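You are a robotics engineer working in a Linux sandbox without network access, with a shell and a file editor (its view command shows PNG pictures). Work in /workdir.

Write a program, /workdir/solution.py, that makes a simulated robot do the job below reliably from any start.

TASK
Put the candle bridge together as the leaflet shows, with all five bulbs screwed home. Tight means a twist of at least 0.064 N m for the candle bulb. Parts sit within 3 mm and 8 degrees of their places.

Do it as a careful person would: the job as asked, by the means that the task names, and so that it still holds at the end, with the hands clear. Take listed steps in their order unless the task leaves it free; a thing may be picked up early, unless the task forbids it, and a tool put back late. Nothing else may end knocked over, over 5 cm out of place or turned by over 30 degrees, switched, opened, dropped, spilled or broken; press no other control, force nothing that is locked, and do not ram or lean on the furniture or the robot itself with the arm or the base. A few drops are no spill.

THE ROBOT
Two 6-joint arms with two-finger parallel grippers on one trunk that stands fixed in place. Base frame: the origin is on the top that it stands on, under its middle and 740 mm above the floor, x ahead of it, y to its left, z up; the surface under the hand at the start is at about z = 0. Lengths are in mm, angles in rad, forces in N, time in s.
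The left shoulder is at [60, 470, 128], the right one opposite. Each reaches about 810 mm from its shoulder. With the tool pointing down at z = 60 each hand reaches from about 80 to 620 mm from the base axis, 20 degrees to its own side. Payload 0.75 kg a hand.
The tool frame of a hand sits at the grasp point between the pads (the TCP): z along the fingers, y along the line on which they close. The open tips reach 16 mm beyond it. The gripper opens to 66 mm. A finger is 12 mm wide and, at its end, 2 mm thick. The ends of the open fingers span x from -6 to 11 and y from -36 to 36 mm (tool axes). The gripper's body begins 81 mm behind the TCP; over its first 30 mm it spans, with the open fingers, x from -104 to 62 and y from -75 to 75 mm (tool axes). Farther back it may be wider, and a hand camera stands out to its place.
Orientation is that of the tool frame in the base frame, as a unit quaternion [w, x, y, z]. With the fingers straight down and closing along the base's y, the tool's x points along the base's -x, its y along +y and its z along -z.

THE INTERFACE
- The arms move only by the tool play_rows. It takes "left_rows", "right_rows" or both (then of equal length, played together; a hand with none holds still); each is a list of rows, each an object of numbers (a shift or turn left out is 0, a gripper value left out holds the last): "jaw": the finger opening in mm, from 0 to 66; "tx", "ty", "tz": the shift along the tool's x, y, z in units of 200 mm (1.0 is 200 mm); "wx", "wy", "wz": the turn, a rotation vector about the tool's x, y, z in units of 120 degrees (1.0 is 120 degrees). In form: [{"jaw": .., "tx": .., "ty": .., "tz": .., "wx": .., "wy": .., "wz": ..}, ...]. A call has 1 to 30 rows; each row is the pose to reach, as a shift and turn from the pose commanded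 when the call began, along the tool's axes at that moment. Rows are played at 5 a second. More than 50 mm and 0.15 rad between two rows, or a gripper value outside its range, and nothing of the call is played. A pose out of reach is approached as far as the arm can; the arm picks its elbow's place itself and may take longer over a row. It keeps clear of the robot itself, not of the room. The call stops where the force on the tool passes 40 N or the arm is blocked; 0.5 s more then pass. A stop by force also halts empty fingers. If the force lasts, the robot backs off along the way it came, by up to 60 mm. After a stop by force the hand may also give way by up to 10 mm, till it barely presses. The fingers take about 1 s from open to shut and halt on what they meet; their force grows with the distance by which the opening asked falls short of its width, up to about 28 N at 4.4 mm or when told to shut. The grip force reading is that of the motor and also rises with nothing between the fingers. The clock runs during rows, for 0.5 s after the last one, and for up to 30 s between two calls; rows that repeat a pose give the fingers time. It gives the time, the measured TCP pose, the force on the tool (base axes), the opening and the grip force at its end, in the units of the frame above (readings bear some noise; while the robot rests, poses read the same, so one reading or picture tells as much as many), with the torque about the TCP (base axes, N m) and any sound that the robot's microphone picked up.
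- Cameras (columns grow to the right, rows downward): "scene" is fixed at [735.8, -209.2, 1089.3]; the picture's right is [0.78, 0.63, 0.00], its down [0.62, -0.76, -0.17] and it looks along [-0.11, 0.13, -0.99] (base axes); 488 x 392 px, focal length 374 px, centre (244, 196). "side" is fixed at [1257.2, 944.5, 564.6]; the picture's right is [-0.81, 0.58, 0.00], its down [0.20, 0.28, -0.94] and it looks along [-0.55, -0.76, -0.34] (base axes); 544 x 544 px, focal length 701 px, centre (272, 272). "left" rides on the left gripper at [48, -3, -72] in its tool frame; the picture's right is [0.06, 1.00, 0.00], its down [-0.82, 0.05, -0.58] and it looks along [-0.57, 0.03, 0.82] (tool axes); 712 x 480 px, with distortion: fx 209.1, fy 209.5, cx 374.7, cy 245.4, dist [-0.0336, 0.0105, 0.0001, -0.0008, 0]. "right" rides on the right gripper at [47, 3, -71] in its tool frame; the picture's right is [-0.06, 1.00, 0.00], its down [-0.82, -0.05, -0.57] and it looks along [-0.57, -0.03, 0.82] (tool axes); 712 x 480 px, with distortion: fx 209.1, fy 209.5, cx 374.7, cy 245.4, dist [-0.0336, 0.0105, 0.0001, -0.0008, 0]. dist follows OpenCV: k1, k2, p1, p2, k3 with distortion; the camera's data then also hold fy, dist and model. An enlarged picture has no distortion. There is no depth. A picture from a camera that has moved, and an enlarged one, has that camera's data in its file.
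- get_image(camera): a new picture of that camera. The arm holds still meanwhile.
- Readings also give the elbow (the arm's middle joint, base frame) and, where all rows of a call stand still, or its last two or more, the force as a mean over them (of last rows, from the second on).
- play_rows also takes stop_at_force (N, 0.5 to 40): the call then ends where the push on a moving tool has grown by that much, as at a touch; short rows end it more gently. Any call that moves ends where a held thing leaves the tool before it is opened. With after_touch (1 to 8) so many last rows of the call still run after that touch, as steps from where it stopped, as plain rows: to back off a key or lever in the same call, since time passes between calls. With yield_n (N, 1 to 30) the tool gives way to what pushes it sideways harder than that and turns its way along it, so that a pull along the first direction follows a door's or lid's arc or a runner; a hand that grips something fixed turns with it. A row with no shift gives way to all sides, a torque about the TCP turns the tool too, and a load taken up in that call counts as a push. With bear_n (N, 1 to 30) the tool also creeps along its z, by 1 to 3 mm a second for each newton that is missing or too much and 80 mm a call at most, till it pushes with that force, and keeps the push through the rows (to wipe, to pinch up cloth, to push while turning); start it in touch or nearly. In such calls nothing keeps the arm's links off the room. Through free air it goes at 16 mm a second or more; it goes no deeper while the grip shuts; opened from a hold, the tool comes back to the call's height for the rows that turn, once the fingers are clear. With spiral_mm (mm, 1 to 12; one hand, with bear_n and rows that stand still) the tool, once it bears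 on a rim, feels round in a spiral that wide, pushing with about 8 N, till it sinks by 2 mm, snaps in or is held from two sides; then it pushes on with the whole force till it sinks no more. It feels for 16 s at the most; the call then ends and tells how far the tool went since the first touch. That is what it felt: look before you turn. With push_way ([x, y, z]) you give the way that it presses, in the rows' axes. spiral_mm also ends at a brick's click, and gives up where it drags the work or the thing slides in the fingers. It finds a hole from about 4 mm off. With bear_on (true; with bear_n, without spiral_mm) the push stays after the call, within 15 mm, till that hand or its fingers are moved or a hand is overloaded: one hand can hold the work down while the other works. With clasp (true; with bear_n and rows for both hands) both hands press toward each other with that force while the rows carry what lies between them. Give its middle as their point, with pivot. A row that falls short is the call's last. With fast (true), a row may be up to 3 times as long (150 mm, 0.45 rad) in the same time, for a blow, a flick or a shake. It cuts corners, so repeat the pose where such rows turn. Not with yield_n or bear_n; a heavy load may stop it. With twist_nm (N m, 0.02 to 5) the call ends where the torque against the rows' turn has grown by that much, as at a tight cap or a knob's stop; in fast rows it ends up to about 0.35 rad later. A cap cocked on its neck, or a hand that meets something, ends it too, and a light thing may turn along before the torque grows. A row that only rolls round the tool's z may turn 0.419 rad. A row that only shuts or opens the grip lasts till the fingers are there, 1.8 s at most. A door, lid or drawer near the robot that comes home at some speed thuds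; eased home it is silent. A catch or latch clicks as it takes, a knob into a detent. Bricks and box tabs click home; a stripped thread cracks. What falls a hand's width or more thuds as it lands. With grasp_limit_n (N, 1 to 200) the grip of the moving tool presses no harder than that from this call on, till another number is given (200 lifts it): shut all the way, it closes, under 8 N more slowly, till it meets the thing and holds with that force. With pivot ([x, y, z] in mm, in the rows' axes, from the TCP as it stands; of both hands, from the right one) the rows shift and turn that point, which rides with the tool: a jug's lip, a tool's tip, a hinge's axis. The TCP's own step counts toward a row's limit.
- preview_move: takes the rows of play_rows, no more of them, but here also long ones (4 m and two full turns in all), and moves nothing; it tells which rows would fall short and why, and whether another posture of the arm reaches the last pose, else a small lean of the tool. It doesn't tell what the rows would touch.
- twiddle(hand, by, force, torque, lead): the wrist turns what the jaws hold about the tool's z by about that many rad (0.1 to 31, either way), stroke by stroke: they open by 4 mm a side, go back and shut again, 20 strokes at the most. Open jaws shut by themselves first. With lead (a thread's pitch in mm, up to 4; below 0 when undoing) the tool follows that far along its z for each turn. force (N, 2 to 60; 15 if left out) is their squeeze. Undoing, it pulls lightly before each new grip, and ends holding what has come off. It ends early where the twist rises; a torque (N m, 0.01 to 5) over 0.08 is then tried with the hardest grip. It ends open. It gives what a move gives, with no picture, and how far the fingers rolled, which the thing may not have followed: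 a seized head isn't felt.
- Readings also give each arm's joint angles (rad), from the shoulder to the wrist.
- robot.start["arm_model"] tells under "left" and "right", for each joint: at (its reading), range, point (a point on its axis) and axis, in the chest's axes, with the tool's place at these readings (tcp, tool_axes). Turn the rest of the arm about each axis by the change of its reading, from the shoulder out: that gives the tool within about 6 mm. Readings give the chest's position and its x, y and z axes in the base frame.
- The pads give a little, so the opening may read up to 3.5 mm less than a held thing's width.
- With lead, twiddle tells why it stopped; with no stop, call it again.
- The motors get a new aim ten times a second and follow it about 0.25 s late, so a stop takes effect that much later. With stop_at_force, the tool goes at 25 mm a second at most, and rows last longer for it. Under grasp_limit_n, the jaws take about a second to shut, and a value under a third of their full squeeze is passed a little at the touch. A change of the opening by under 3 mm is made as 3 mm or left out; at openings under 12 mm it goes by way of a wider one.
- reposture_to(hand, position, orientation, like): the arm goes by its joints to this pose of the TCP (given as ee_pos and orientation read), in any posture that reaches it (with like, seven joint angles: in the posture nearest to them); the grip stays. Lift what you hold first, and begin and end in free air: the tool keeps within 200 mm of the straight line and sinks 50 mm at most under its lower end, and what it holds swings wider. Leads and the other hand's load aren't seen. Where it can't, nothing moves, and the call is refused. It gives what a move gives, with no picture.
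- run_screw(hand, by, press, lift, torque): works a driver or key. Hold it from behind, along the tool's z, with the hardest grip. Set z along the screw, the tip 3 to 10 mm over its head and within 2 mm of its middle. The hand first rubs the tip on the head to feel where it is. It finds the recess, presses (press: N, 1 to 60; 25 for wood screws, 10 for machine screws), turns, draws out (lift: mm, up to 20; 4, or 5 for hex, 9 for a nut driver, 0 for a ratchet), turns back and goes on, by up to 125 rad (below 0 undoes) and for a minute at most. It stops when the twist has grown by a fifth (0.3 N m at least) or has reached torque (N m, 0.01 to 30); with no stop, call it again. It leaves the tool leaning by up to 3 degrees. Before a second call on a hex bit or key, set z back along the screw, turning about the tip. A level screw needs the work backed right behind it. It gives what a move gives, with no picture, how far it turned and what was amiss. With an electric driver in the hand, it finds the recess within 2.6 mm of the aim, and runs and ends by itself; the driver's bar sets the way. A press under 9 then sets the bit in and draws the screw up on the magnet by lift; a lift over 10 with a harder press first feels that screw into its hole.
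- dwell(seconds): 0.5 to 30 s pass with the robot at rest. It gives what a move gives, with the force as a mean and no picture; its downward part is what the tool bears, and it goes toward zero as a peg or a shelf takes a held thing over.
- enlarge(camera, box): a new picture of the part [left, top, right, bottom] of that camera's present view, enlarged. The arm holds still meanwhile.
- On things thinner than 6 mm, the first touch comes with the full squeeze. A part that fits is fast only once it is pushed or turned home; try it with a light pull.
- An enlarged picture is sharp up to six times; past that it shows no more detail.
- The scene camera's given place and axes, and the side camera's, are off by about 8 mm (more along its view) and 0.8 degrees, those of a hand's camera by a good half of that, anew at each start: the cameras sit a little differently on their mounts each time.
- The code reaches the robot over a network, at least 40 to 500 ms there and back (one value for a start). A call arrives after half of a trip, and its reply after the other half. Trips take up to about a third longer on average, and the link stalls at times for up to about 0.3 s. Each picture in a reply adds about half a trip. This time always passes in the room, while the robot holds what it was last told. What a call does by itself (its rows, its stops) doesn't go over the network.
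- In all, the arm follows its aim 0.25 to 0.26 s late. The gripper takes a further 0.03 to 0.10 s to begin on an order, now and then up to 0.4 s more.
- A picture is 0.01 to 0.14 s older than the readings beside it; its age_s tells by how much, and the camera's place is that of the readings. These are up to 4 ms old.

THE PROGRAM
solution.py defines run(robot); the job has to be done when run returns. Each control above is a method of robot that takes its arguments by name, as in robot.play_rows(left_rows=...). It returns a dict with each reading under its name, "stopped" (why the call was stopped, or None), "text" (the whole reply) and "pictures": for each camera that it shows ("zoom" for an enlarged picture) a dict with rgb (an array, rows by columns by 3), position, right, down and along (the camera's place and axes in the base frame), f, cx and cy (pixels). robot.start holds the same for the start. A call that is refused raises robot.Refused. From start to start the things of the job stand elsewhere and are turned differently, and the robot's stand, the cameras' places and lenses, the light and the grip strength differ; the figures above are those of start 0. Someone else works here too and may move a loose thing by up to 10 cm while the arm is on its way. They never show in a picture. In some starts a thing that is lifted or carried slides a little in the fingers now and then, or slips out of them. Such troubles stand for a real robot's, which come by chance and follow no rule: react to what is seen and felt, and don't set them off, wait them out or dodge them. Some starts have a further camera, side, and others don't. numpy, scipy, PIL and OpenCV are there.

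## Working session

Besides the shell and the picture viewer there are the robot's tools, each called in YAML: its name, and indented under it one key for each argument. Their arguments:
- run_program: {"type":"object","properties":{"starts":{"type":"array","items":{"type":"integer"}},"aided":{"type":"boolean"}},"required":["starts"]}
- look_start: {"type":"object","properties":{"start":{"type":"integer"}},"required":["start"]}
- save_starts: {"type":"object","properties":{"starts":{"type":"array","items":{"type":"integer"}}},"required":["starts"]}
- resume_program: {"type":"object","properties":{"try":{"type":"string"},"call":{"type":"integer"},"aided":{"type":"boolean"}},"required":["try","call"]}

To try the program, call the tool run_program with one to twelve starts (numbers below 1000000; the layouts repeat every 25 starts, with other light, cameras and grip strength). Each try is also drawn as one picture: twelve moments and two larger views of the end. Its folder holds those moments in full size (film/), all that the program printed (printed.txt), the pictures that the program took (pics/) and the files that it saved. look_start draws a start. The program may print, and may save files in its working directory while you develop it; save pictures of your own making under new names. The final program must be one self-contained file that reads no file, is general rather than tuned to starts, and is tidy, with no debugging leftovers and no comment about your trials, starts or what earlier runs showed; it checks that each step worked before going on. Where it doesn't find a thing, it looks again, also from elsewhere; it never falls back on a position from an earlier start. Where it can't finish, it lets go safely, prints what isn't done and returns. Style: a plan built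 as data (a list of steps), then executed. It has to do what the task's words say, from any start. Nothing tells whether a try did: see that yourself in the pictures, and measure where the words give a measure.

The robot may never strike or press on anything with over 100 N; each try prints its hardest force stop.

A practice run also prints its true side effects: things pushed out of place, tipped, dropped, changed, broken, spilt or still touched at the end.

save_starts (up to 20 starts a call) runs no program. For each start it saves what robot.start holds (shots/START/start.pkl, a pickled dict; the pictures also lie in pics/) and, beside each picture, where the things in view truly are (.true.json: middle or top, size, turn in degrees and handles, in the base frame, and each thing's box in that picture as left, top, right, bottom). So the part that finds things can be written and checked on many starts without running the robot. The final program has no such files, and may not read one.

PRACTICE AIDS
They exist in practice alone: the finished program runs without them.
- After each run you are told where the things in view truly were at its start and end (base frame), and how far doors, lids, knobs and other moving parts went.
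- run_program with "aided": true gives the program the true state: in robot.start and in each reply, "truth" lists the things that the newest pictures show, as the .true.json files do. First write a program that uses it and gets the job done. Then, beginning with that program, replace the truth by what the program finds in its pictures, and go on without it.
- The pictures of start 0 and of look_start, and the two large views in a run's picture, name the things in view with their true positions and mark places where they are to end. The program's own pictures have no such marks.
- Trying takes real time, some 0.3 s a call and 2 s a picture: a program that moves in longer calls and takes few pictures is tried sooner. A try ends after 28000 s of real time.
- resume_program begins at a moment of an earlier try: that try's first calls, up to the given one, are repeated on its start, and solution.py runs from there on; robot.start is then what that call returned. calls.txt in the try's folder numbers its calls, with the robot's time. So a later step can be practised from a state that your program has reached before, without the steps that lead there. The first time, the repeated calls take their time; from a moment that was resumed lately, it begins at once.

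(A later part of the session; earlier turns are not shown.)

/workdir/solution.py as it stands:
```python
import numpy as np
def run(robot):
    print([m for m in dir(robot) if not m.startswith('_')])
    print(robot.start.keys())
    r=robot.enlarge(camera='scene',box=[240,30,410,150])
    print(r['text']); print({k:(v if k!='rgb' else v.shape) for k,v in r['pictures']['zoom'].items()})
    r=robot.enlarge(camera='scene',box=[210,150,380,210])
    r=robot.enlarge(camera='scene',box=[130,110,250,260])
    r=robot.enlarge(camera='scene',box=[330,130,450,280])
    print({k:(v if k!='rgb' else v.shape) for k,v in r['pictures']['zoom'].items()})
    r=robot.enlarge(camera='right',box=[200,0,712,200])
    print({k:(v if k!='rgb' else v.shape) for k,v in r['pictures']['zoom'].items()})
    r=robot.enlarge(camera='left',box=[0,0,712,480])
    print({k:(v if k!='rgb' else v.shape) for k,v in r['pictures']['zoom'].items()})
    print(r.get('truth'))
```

run_program:
  starts: [4]
  aided: true

```text
start 4: the program ran to its end; ended at 4 s after 6 calls; force stops 0; side effects: none; picture: runs/003_start4/film.png
truly, at the start (base frame, mm): candle bridge middle [432.0, -86.0, 79.0], turned 90.0 degrees; drip cup middle [690.0, -463.0, 12.0], turned -83.0 degrees; candle sleeve middle [636.0, -411.0, 42.0], turned -91.0 degrees; drip cup middle [579.0, -400.0, 18.0], turned 90.0 degrees; candle sleeve middle [574.0, -332.0, 30.0], turned -177.0 degrees; drip cup middle [523.0, -359.0, 18.0], turned 160.0 degrees; candle sleeve middle [539.0, -493.0, 42.0], turned 174.0 degrees; drip cup middle [451.0, -400.0, 18.0], turned 90.0 degrees; candle sleeve middle [453.0, -327.0, 23.0], turned 158.0 degrees; drip cup middle [313.0, -396.0, 6.0], turned -120.0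 degrees; candle sleeve middle [365.0, -324.0, 10.0], turned 5.0 degrees; wooden tree middle [605.0, 203.0, 32.0], turned 88.0 degrees; wooden tree middle [565.0, 111.0, 24.0], turned -93.0 degrees; wooden tree middle [541.0, 144.0, 24.0], turned -6.0 degrees; wooden tree middle [413.0, 208.0, 32.0], turned 88.0 degrees; candle bulb middle [628.0, 112.0, 9.0], turned -4.0 degrees
truly, at the end (base frame, mm): candle bridge middle [432.0, -86.0, 79.0], turned 90.0 degrees; drip cup middle [690.0, -463.0, 12.0], turned -83.0 degrees; candle sleeve middle [636.0, -411.0, 42.0], turned -91.0 degrees; drip cup middle [579.0, -400.0, 18.0], turned 90.0 degrees; candle sleeve middle [574.0, -332.0, 30.0], turned -177.0 degrees; drip cup middle [523.0, -359.0, 18.0], turned 160.0 degrees; candle sleeve middle [539.0, -493.0, 42.0], turned 174.0 degrees; drip cup middle [451.0, -400.0, 18.0], turned 90.0 degrees; candle sleeve middle [453.0, -327.0, 23.0], turned 158.0 degrees; drip cup middle [313.0, -396.0, 6.0], turned -120.0 degrees; candle sleeve middle [365.0, -324.0, 10.0], turned 5.0 degrees; wooden tree middle [605.0, 203.0, 32.0], turned 88.0 degrees; wooden tree middle [565.0, 111.0, 24.0], turned -93.0 degrees; wooden tree middle [541.0, 144.0, 24.0], turned -6.0 degrees; wooden tree middle [413.0, 208.0, 32.0], turned 88.0 degrees; candle bulb middle [628.0, 112.0, 9.0], turned -4.0 degrees
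.3, 'age_s': 0.028, 'rgb': (481, 712, 3)}
{'position': array([238.3,  39.5, 348.4]), 'right': array([-0.0505,  0.9984,  0.0257]), 'down': array([0.8257, 0.0272, 0.5635]), 'along': array([ 0.5619,  0.0497, -0.8257]), 'f': 204.5, 'cx': 366.3, 'cy': 246.0, 'age_s': 0.052, 'rgb': (481, 712, 3)}
[{'name': 'candle bridge', 'centre': [432.0, -86.0, 79.0], 'size': [440.0, 100.0, 157.0], 'yaw': 90.0, 'tilt': 0, 'foot_top_z': [0.0, 157.0]}, {'name': 'drip cup', 'centre': [690.0, -463.0, 12.0], 'size': [36.0, 34.0, 11.0], 'yaw': -83.0, 'tilt': 22, 'foot_top_z': [-1.0, 24.0]}, {'name': 'candle sleeve', 'centre': [636.0, -411.0, 42.0], 'size': [22.0, 21.0, 60.0], 'yaw': -91.0, 'tilt': 0, 'foot_top_z': [12.0, 72.0]}, {'name': 'drip cup', 'centre': [579.0, -400.0, 18.0], 'size': [36.0, 34.0, 11.0], 'yaw': 90.0, 'tilt': 0, 'foot_top_z': [12.0, 23.0]}, {'name': 'candle sleeve', 'centre': [574.0, -332.0, 30.0], 'size': [22.0, 21.0, 60.0], 'yaw': -177.0, 'tilt': 0, 'foot_top_z': [0.0, 60.0]}, {'name': 'drip cup', 'centre': [523.0, -359.0, 18.0], 'size': [36.0, 34.0, 11.0], 'yaw': 160.0, 'tilt': 0, 'foot_top_z': [12.0, 23.0]}, {'name': 'candle sleeve', 'centre': [539.0, -493.0, 42.0], 'size': [22.0, 21.0, 60.0], 'yaw': 174.0, 'tilt': 0, 'foot_top_z': [12.0, 72.0]}, {'name': 'drip cup', 'centre': [451.0, -400.0, 18.0], 'size': [36.0, 34.0, 11.0], 'yaw': 90.0, 'tilt': 0, 'foot_top_z': [12.0, 23.0]}, {'name': 'candle sleeve', 'centre': [453.0, -327.0, 23.0], 'size': [22.0, 21.0, 60.0], 'yaw': 158.0, 'tilt': 64, 'foot_top_z': [-4.0, 49.0]}, {'name': 'drip cup', 'centre': [313.0, -396.0, 6.0], 'size': [36.0, 34.0, 11.0], 'yaw': -120.0, 'tilt': 0, 'foot_top_z': [0.0, 11.0]}, {'name': 'candle sleeve', 'centre': [365.0, -324.0, 10.0], 'size': [22.0, 21.0, 60.0], 'yaw': 5.0, 'tilt': 90, 'foot_top_z':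 [-3.0, 24.0]}, {'name': 'wooden tree', 'centre': [605.0, 203.0, 32.0], 'size': [18.0, 18.0, 47.0], 'yaw': 88.0, 'tilt': 0, 'foot_top_z': [8.0, 55.0]}, {'name': 'wooden tree', 'centre': [565.0, 111.0, 24.0], 'size': [18.0, 18.0, 47.0], 'yaw': -93.0, 'tilt': 0, 'foot_top_z': [0.0, 47.0]}, {'name': 'wooden tree', 'centre': [541.0, 144.0, 24.0], 'size': [18.0, 18.0, 47.0], 'yaw': -6.0, 'tilt': 0, 'foot_top_z': [0.0, 47.0]}, {'name': 'wooden tree', 'centre': [413.0, 208.0, 32.0], 'size': [18.0, 18.0, 47.0], 'yaw': 88.0, 'tilt': 0, 'foot_top_z': [8.0, 55.0]}, {'name': 'candle bulb', 'centre': [628.0, 112.0, 9.0], 'size': [18.0, 18.0, 56.0], 'yaw': -4.0, 'tilt': 90, 'foot_top_z': [-2.0, 20.0]}]
```

```bash
cd /workdir; ls -R runs/003_start4 | head -50; head -c 1800 runs/003_start4/printed.txt; cat runs/003_start4/calls.txt
```

```text
runs/003_start4:
calls.txt
film
film.png
pics
printed.txt
solution.py

runs/003_start4/film:
00_0s.png
01_0s.png
02_0s.png
03_0s.png
04_0s.png
05_0s.png
06_4s.png
07_4s.png
08_4s.png
09_4s.png
10_4s.png
11_4s.png

runs/003_start4/pics:
000_left.json
000_left.png
000_right.json
000_right.png
000_scene.json
000_scene.png
000_side.json
000_side.png
001_zoom.json
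001_zoom.png
002_zoom.json
002_zoom.png
003_zoom.json
003_zoom.png
004_zoom.json
004_zoom.png
005_zoom.json
005_zoom.png
006_zoom.json
006_zoom.png
['Refused', 'start']
dict_keys(['stopped', 'text', 't', 'left_ee_pos', 'left_orientation', 'left_force', 'left_torque', 'left_opening', 'left_gripper_force', 'left_joint angles', 'left_elbow', 'right_ee_pos', 'right_orientation', 'right_force', 'right_torque', 'right_opening', 'right_gripper_force', 'right_joint angles', 'right_elbow', 'chest position', 'chest axes', 'truth', 'pictures', 'arm_model'])
2.87 times; it has an f, cx and cy of its own
{'position': array([ 791.2, -229.7, 1194.4]), 'right': array([-0.083 ,  0.9965,  0.    ]), 'down': array([ 0.9704,  0.0808, -0.2276]), 'along': array([-0.2268, -0.0189, -0.9738]), 'f': 1215.9, 'cx': 11.5, 'cy': 500.3, 'age_s': 0.039, 'rgb': (392, 488, 3)}
{'position': array([ 791.2, -229.7, 1194.4]), 'right': array([-0.083 ,  0.9965,  0.    ]), 'down': array([ 0.9704,  0.0808, -0.2276]), 'along': array([-0.2268, -0.0189, -0.9738]), 'f': 1106.9, 'cx': -137.5, 'cy': 172.5, 'age_s': 0.021, 'rgb': (392, 488, 3)}
{'position': array([ 236.7, -754.7,  299. ]), 'right': array([0.0684, 0.9975, 0.0181]), 'down': array([ 0.8271, -0.0668,  0.558 ]), 'along': array([ 0.5578, -0.0233, -0.8296]), 'f': 285.2, 'cx': 243.7, 'cy': 345.3, 'age_s': 0.028, 'rgb': (481, 712, 3)}
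{'position': array([238.3,  39.5, 348.4]), 'right': array([-0.0505,  0.9984,  0.0257]), 'down': array([0.8257, 0.0272, 0.5635]), 'along': array([ 0.5619,  0.0497, -0.8257]), 'f': 204.5, 'cx': 366.3, 'cy': 246.0, 'age_s': 0.052, 'rgb': (481, 712, 3)}
[{'name': 'candle bridge', 'centre': [432.0, -86.0, 79.0], 'size': [440.0, 100.0, 157.0], 'yaw': 90.0, 'tilt': 0, 'foot_top_z': [0.0, 157.0]}, {'name': 'drip cup', 'centre': [690.0, -463.0, 12.0], 'size': [36.0, 34.0, 11.0], 'yaw': -83.0, 'tilt': 22, 'foot_top_z': [-1.0, 24.0]}, {'name': 'candle sleeve', 'centre': [636.0, -411.0, 1 0.3 s enlarge
2 0.9 s enlarge
3 1.6 s enlarge
4 2.3 s enlarge
5 3.0 s enlarge
6 3.8 s enlarge
```

View /workdir/runs/003_start4/film.png

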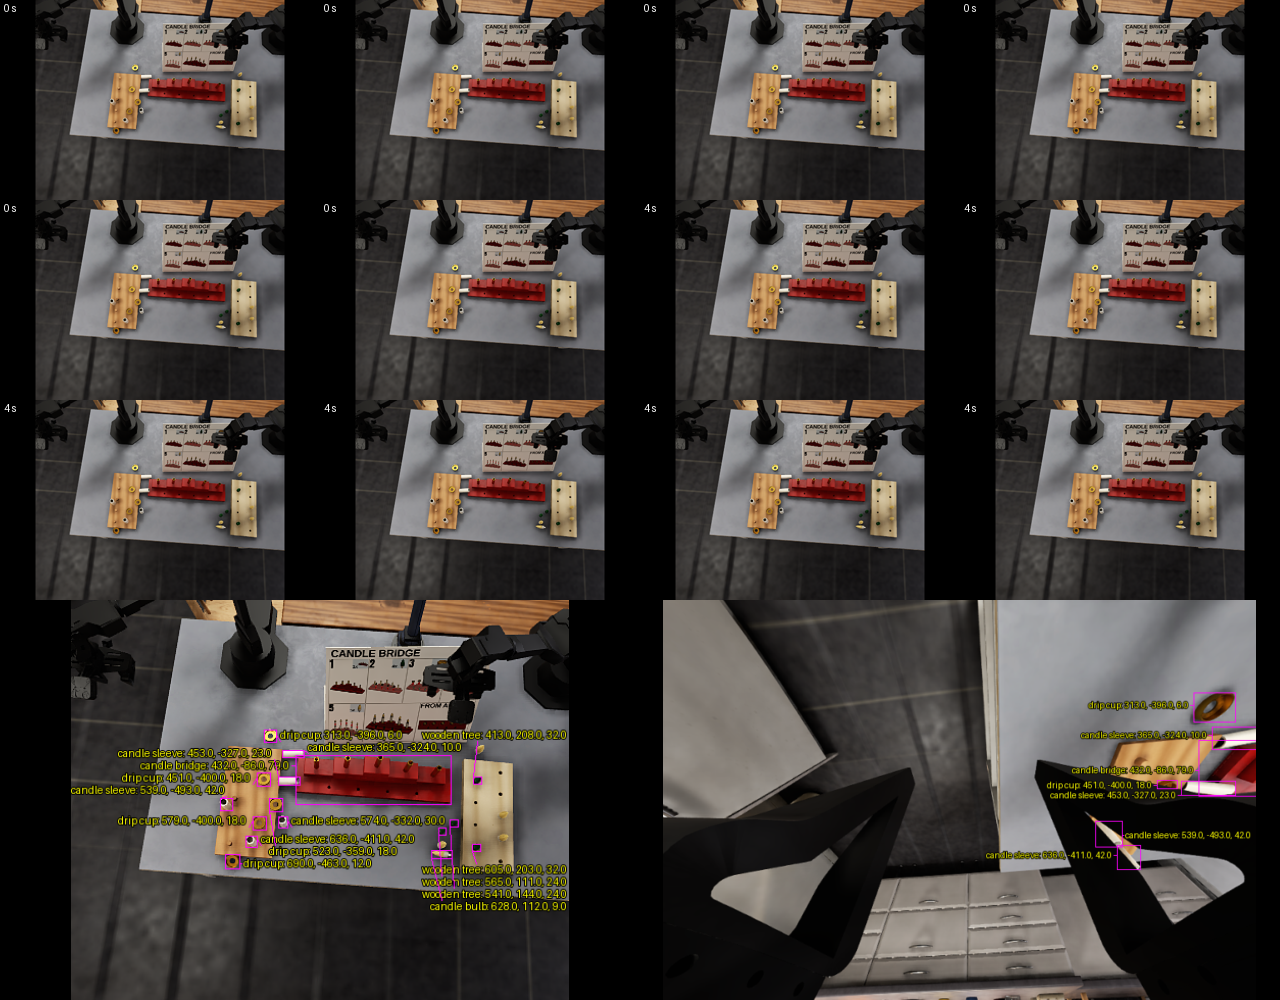

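```bash
cd /workdir; cat > mont.py <<'E'
import sys
from PIL import Image, ImageDraw
def mont(files,out,cols=2,scale=1.0,label=True,crop=None):
    ims=[Image.open(f).convert('RGB') for f in files]
    if crop: ims=[i.crop(crop) for i in ims]
    ims=[i.resize((int(i.width*scale),int(i.height*scale)),Image.LANCZOS) for i in ims]
    W=max(i.width for i in ims);H=max(i.height for i in ims)
    rows=(len(ims)+cols-1)//cols
    m=Image.new('RGB',(W*cols,H*rows))
    for k,i in enumerate(ims):
        if label: ImageDraw.Draw(i).text((3,3),files[k].split('/')[-1],fill=(0,255,255))
        m.paste(i,(k%cols*W,k//cols*H))
    m.save(out)
if __name__=='__main__':
    mont(sys.argv[4:],sys.argv[1],int(sys.argv[2]),float(sys.argv[3]))
E
python3 mont.py m.png 2 1.7 runs/003_start4/pics/00[1-4]_zoom.png
```

```text
(no output)
```

View /workdir/m.png

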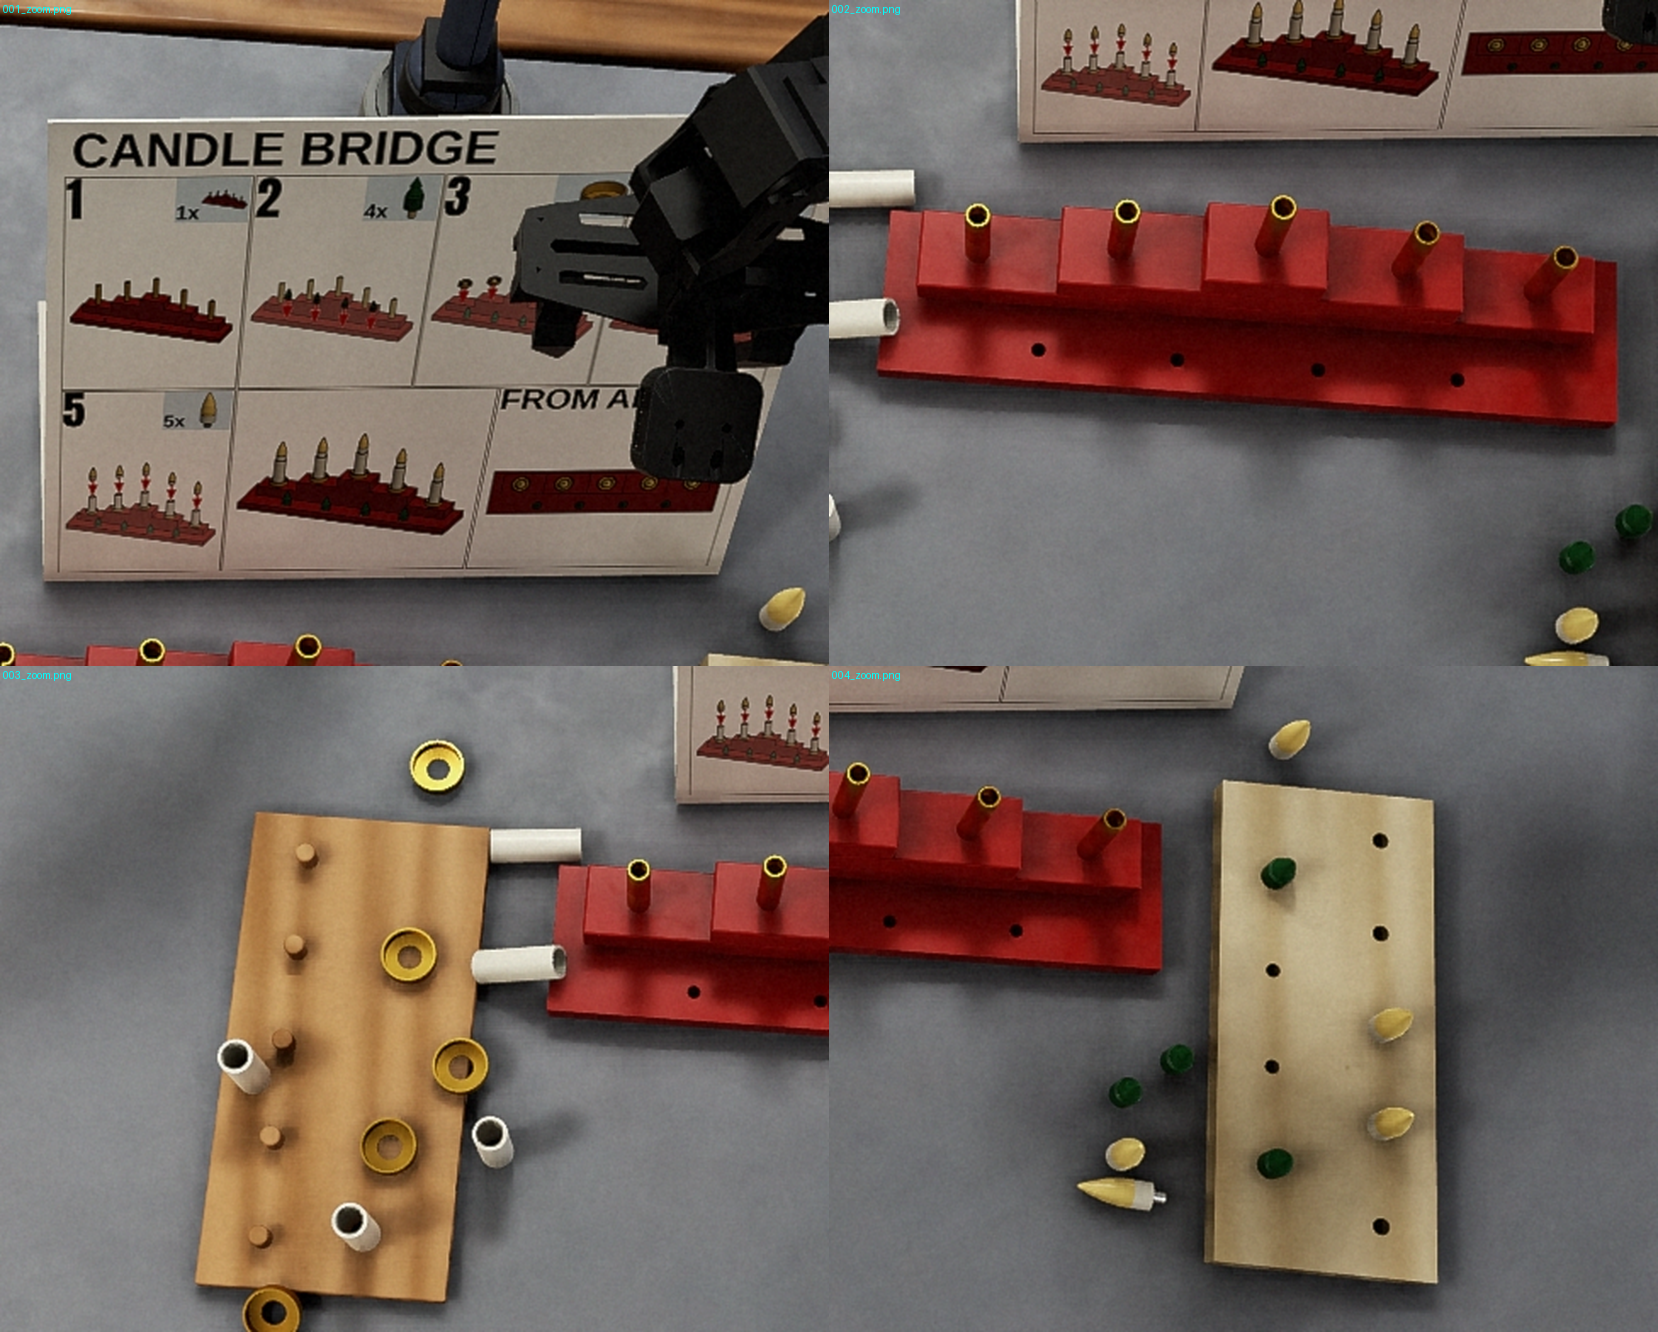

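```bash
mkdir -p /workdir/dev; cd /workdir; cat > dev/base0.py <<'E'
import numpy as np, pickle, time
from scipy.spatial.transform import Rotation as Rot
np.set_printoptions(precision=2,suppress=True,linewidth=160)
def T_of(R,p):
    T=np.eye(4);T[:3,:3]=R;T[:3,3]=p;return T
def pose(r,h):
    q=r[h+'_orientation'];return T_of(Rot.from_quat([q[1],q[2],q[3],q[0]]).as_matrix(),r[h+'_ee_pos'])
def tool(p,az=0,tilt=0,roll=0):
    R0=np.diag([-1.,1,-1])
    R=Rot.from_euler('z',az,degrees=True).as_matrix()@Rot.from_euler('y',-tilt,degrees=True).as_matrix()@R0@Rot.from_euler('z',roll,degrees=True).as_matrix()
    return T_of(R,p)
def row(A,B,jaw=None):
    D=np.linalg.inv(A)@B;w=Rot.from_matrix(D[:3,:3]).as_rotvec()/np.radians(120);t=D[:3,3]/200
    d=dict(tx=t[0],ty=t[1],tz=t[2],wx=w[0],wy=w[1],wz=w[2]);d={k:float(v) for k,v in d.items()}
    if jaw is not None:d['jaw']=float(jaw)
    return d
def err(A,B):
    return np.r_[B[:3,3]-A[:3,3],np.degrees(Rot.from_matrix(B[:3,:3]@A[:3,:3].T).as_rotvec())]
LOG=[]
class Bot:
    def __init__(s,robot):
        s.r=robot;s.last=robot.start;s.cmd={h:pose(robot.start,h) for h in('left','right')}
    def move(s,h,B,jaw=None,step=30,hold=0,**kw):
        A=s.cmd[h];w=Rot.from_matrix(A[:3,:3].T@B[:3,:3]).as_rotvec()
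        n=int(max(1,np.ceil(np.linalg.norm(B[:3,3]-A[:3,3])/step),np.ceil(np.linalg.norm(w)/.12)))
        P=[T_of(A[:3,:3]@Rot.from_rotvec(w*k/n).as_matrix(),A[:3,3]+(B[:3,3]-A[:3,3])*k/n) for k in range(1,n+1)]+[B]*hold
        for i in range(0,len(P),30):
            c=P[i:i+30]
            s.last=s.r.play_rows(**{h+'_rows':[row(s.cmd[h],X,jaw) for X in c]},**kw);s.cmd[h]=c[-1]
            if s.last['stopped']: print('STOP',s.last['stopped'])
        return s.last
    def pic(s,cam,box=None,tag=''):
        r=s.r.get_image(camera=cam) if box is None else s.r.enlarge(camera=cam,box=box)
        p=r['pictures'][cam if box is None else 'zoom']
        LOG.append(dict(cam=cam,box=box,tag=tag,pic=p,read={k:v for k,v in s.last.items() if k not in('pictures','arm_model')},cmd={h:v.copy() for h,v in s.cmd.items()},rkeys=list(r.keys())))
        return p
def save(): pickle.dump(LOG,open('log.pkl','wb'))
E
cat dev/base0.py > solution.py; cat >> solution.py <<'E'
def run(robot):
    b=Bot(robot)
    t0=time.time()
    r=robot.preview_move(right_rows=[dict(tx=-.2)]);print(r['text'],r.keys())
    r=robot.preview_move(right_rows=[dict(tx=-3)]);print(r['text'],r.keys())
    r=b.move('right',tool([330,-250,270]));print(r['text'],r.keys(),list(r.get('pictures',{})));print(err(b.cmd['right'],pose(r,'right')),time.time()-t0)
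    r=b.move('left',tool([330,300,270]));print(err(b.cmd['left'],pose(r,'left')),time.time()-t0)
    r=robot.dwell(seconds=1);print(err(b.cmd['right'],pose(r,'right')),time.time()-t0)
    r=robot.get_image(camera='right');print(r['text'],r.keys(),time.time()-t0)
    for box in ([40,0,220,145],[140,140,230,212],[170,105,260,177],[200,70,290,142]): b.pic('scene',box)
    for box in ([220,220,440,440],[220,220,330,330],[320,260,430,370],[300,335,400,435],[390,320,500,430],[120,215,230,325],[340,130,544,334]): b.pic('side',box)
    print(time.time()-t0)
    for p,az,tilt in [([400,-200,220],0,0),([400,-100,230],30,15),([400,-20,230],45,30),([400,60,230],55,55),([420,-160,170],30,0),([450,-300,120],20,0),([450,-300,120],20,30),([520,-300,90],20,10),([400,-250,250],0,0)]:
        r=b.move('right',tool(p,az,tilt),hold=2);print(p,az,tilt,err(b.cmd['right'],pose(r,'right')),r['right_joint angles'],r['right_force'],time.time()-t0)
        b.pic('right',[0,0,712,480])
    save()
E
```

```text
(no output)
```

run_program:
  starts: [0]

```text
start 0: the program ran to its end; ended at 40 s after 35 calls; force stops 0; side effects: none; picture: runs/004_start0/film.png
truly, at the start (base frame, mm): candle bridge middle [460.0, 0.0, 79.0], turned 90.0 degrees; drip cup middle [662.0, -250.0, 15.0], turned 31.0 degrees; candle sleeve middle [343.0, -444.0, 10.0], turned 150.0 degrees; drip cup middle [584.0, -248.0, 14.0], turned 147.0 degrees; candle sleeve middle [579.0, -375.0, 42.0], turned 90.0 degrees; drip cup middle [515.0, -300.0, 18.0], turned 90.0 degrees; candle sleeve middle [480.0, -230.0, 28.0], turned -3.0 degrees; drip cup middle [423.0, -284.0, 18.0], turned -152.0 degrees; candle sleeve middle [423.0, -350.0, 42.0], turned 176.0 degrees; drip cup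 middle [309.0, -228.0, 6.0], turned -8.0 degrees; candle sleeve middle [314.0, -366.0, 30.0], turned 178.0 degrees; wooden tree middle [582.0, 207.0, 24.0], turned 65.0 degrees; wooden tree middle [561.0, 294.0, 32.0], turned 88.0 degrees; wooden tree middle [532.0, 209.0, 9.0], turned -2.0 degrees; wooden tree middle [601.0, 244.0, 24.0], turned -101.0 degrees; candle bulb middle [642.0, 209.0, 9.0], turned 1.0 degrees
truly, at the end (base frame, mm): candle bridge middle [460.0, 0.0, 79.0], turned 90.0 degrees; drip cup middle [662.0, -250.0, 15.0], turned 31.0 degrees; candle sleeve middle [343.0, -444.0, 10.0], turned 150.0 degrees; drip cup middle [584.0, -248.0, 14.0], turned 147.0 degrees; candle sleeve middle [579.0, -375.0, 42.0], turned 90.0 degrees; drip cup middle [515.0, -300.0, 18.0], turned 90.0 degrees; candle sleeve middle [480.0, -230.0, 28.0], turned -3.0 degrees; drip cup middle [423.0, -284.0, 18.0], turned -152.0 degrees; candle sleeve middle [423.0, -350.0, 42.0], turned 176.0 degrees; drip cup middle [309.0, -228.0, 6.0], turned -8.0 degrees; candle sleeve middle [314.0, -366.0, 30.0], turned 178.0 degrees; wooden tree middle [582.0, 207.0, 24.0], turned 65.0 degrees; wooden tree middle [561.0, 294.0, 32.0], turned 88.0 degrees; wooden tree middle [532.0, 209.0, 9.0], turned -2.0 degrees; wooden tree middle [601.0, 244.0, 24.0], turned -101.0 degrees; candle bulb middle [642.0, 209.0, 9.0], turned 1.0 degrees
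058, 0.0, 1.819, 0.894]
left_elbow: [147.9, 359.2, 398.9]
right_ee_pos: [334.1, -249.6, 267.0]
right_orientation: [-0.005, 0.004, 1.0, 0.001]
right_force: [4.4, 3.9, 2.5]
right_torque: [-0.06, 0.0, -0.03]
right_opening: 65.9
right_gripper_force: 0.1
right_joint angles: [0.672, -0.012, 0.0, 1.457, 0.009, 1.705, 0.679]
right_elbow: [104.0, -435.0, 428.9]
right joints allow a turn about the tool's z of: [2.269, -3.665]
chest position: [-0.2, -0.0, 128.0]
chest axes: [[1.0, 0.0, 0.0], [0.0, 1.0, 0.0], [0.0, 0.0, 1.0]] dict_keys(['stopped', 'text', 't', 'left_ee_pos', 'left_orientation', 'left_force', 'left_torque', 'left_opening', 'left_gripper_force', 'left_joint angles', 'left_elbow', 'right_ee_pos', 'right_orientation', 'right_force', 'right_torque', 'right_opening', 'right_gripper_force', 'right_joint angles', 'right_elbow', "right joints allow a turn about the tool's z of", 'chest position', 'chest axes', 'pictures']) []
[ 4.1   0.4  -3.    0.11  0.57 -0.46] 2.7258059978485107
[-1.8  -2.6  -0.9  -0.11  0.34  0.34] 4.572603940963745
[ 3.2   0.2  -3.2   0.11  0.69 -0.34] 6.162085294723511
taken dict_keys(['stopped', 'text', 'taken', 'pictures']) 7.792546510696411
20.36257839202881
[400, -200, 220] 0 0 [-3.2  -2.7   0.1   0.23  0.57 -0.11] [0.667, 0.25, 0.0, 1.271, 0.01, 1.628, 0.667] [-5.6, -2.5, -2.9] 22.31339144706726
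[400, -100, 230] 30 15 [-1.   -5.2   0.1   0.02  0.62 -0.29] [0.853, 0.323, 0.0, 1.147, -0.079, 1.433, 0.337] [-4.7, -5.6, -4.0] 25.63853168487549
[400, -20, 230] 45 30 [ 0.5  -6.1   1.9  -0.17  0.54 -0.71] [0.946, 0.367, 0.0, 1.141, -0.087, 1.127, 0.188] [-4.2, -6.2, -2.2] 29.639554023742676
[400, 60, 230] 55 55 [ 4.1  -3.8   7.1   0.46 -0.08 -0.61] [1.007, 0.38, 0.0, 1.304, -0.096, 0.496, 0.117] [1.3, 0.8, 2.6] 34.187421560287476
[420, -160, 170] 30 0 [-3.7   0.6   1.2   0.49  0.37  0.13] [0.712, 0.403, 0.0, 1.199, 0.01, 1.538, 0.183] [-5.7, -4.2, -2.8] 39.7439980506897
[450, -300, 120] 20 0 [-2.4   5.4  -5.9   0.4   1.    0.04] [0.419, 0.281, 0.0, 1.581, 0.014, 1.293, 0.065] [6.7, 3.3, -0.3] 43.91704344749451
[450, -300, 120] 20 30 [-0.1   0.1  -4.9   0.57  1.07 -0.13] [0.422, 0.009, 0.0, 2.042, -0.042, 0.585, 0.108] [5.9, 1.4, -0.2] 47.88925313949585
[520, -300, 90] 20 10 [-5.    1.3  -2.6   0.67  0.68  0.19] [0.354, 0.391, 0.0, 1.513, 0.017, 1.07, -0.003] [-5.8, -1.5, -1.0] 51.8068950176239
[400, -250, 250] 0 0 [  0.7   -4.4  -10.5   -0.46   1.38   0.11] [0.56, 0.171, 0.0, 1.314, 0.007, 1.682, 0.559] [0.8, -0.2, -2.6] 56.85806918144226
```

```bash
cd /workdir; head -c 1200 runs/004_start0/printed.txt; echo; ls runs/004_start0 runs/004_start0/pics | grep -v json | tr '\n' ' '; python3 mont.py m.png 3 1.15 runs/004_start0/pics/0{06,07,08,09,10,11,12,05,04}_zoom.png
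```

```text
every row is in reach dict_keys(['stopped', 'text', 'every row is in reach', 'pictures'])
right hand would fall short: row 1 (row 1: joint 5 at its end (1 is at the shoulder); short by 496.0 mm and 0.0 rad; no clear posture reaches the last pose from here) dict_keys(['stopped', 'text', 'right hand would fall short', 'pictures'])
t: 2.8
left_ee_pos: [327.6, 133.5, 266.8]
left_orientation: [-0.006, 0.003, 1.0, 0.008]
left_force: [2.0, -1.3, 0.6]
left_torque: [0.03, 0.06, -0.03]
left_opening: 65.9
left_gripper_force: 0.0
left_joint angles: [0.899, 0.286, 0.0, 1.058, 0.0, 1.819, 0.894]
left_elbow: [147.9, 359.2, 398.9]
right_ee_pos: [334.1, -249.6, 267.0]
right_orientation: [-0.005, 0.004, 1.0, 0.001]
right_force: [4.4, 3.9, 2.5]
right_torque: [-0.06, 0.0, -0.03]
right_opening: 65.9
right_gripper_force: 0.1
right_joint angles: [0.672, -0.012, 0.0, 1.457, 0.009, 1.705, 0.679]
right_elbow: [104.0, -435.0, 428.9]
right joints allow a turn about the tool's z of: [2.269, -3.665]
chest position: [-0.2, -0.0, 128.0]
chest axes: [[1.0, 0.0, 0.0], [0.0, 1.0, 0.0], [0.0, 0.0, 1.0]] dict_keys(['stopped', 'text', 't', 'left_ee_pos', 'left_orientation', 'left_force', 'left_torque', 'left_opening', 
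runs/004_start0: calls.txt film film.png log.pkl pics printed.txt solution.py  runs/004_start0/pics: 000_left.png 000_right.png 000_scene.png 000_side.png 007_right.png 008_zoom.png 009_zoom.png 010_zoom.png 011_zoom.png 012_zoom.png 013_zoom.png 014_zoom.png 015_zoom.png 016_zoom.png 018_zoom.png 019_zoom.png 021_zoom.png 024_zoom.png 026_zoom.png 029_zoom.png 031_zoom.png 034_zoom.png 036_zoom.png 039_zoom.png 041_zoom.png Traceback (most recent call last):
  File "/workdir/mont.py", line 15, in <module>
    mont(sys.argv[4:],sys.argv[1],int(sys.argv[2]),float(sys.argv[3]))
    ~~~~^^^^^^^^^^^^^^^^^^^^^^^^^^^^^^^^^^^^^^^^^^^^^^^^^^^^^^^^^^^^^^
  File "/workdir/mont.py", line 4, in mont
    ims=[Image.open(f).convert('RGB') for f in files]
         ~~~~~~~~~~^^^
    fp = builtins.open(filename, "rb")
FileNotFoundError: [Errno 2] No such file or directory: 'runs/004_start0/pics/006_zoom.png'
```

View /workdir/m.png

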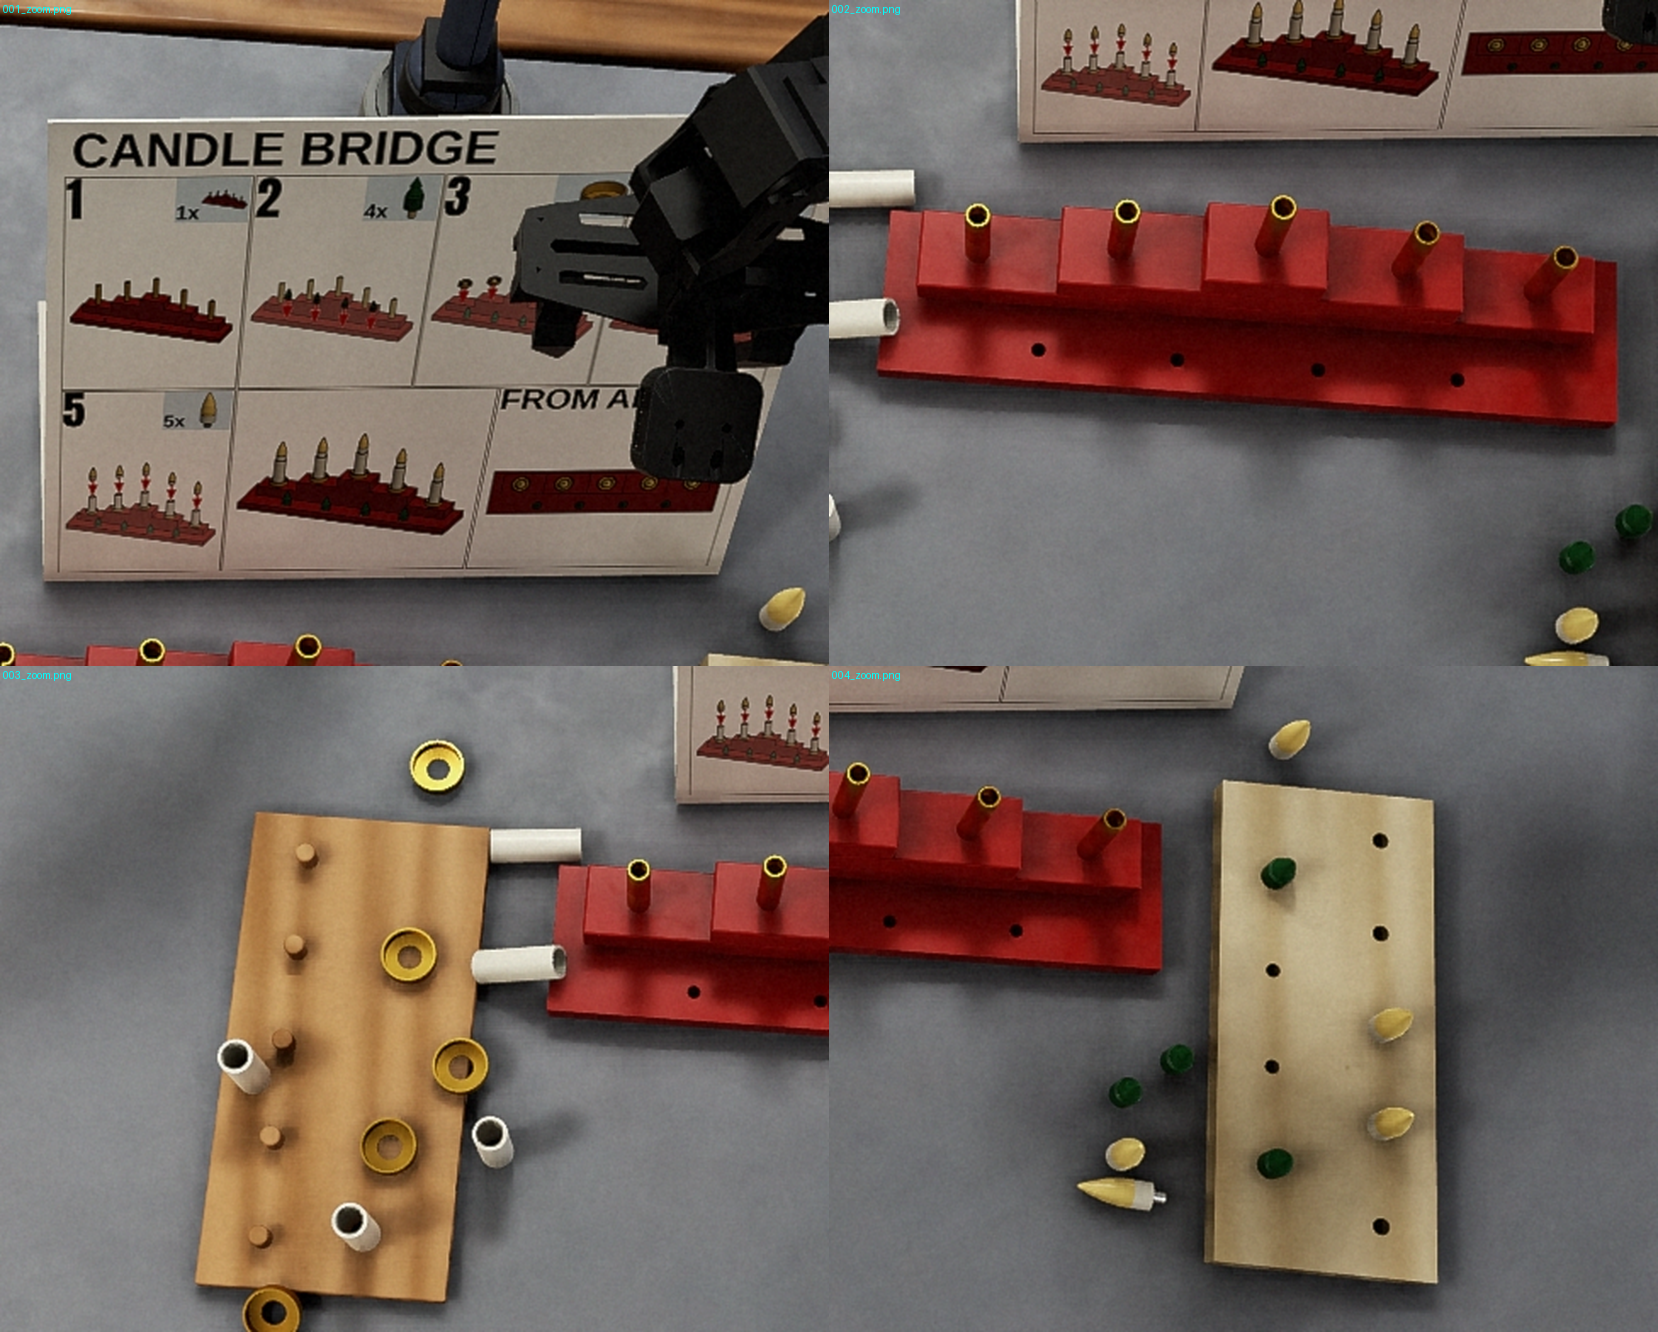

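```bash
cd /workdir; cat runs/004_start0/calls.txt | tr '\n' ';'; P=runs/004_start0/pics; python3 mont.py m.png 3 1.0 $P/0{12,13,14,15,16,18}_zoom.png;  python3 mont.py m2.png 3 0.85 $P/0{19,21,24,26,29,31,34,36,39}_zoom.png
```

```text
1 0.3 s preview_move;2 0.7 s preview_move;3 2.8 s play_rows;4 4.9 s play_rows;5 6.8 s dwell;6 7.1 s get_image;7 7.7 s enlarge;8 8.3 s enlarge;9 8.8 s enlarge;10 9.3 s enlarge;11 9.9 s enlarge;12 10.5 s enlarge;13 11.0 s enlarge;14 11.6 s enlarge;15 12.2 s enlarge;16 12.7 s enlarge;17 13.2 s enlarge;18 15.5 s play_rows;19 15.9 s enlarge;20 18.4 s play_rows;21 18.8 s enlarge;22 21.2 s play_rows;23 21.5 s enlarge;24 23.8 s play_rows;25 24.2 s enlarge;26 27.5 s play_rows;27 27.9 s enlarge;28 30.5 s play_rows;29 30.9 s enlarge;30 33.4 s play_rows;31 33.8 s enlarge;32 35.8 s play_rows;33 36.2 s enlarge;34 39.1 s play_rows;35 39.5 s enlarge;
```

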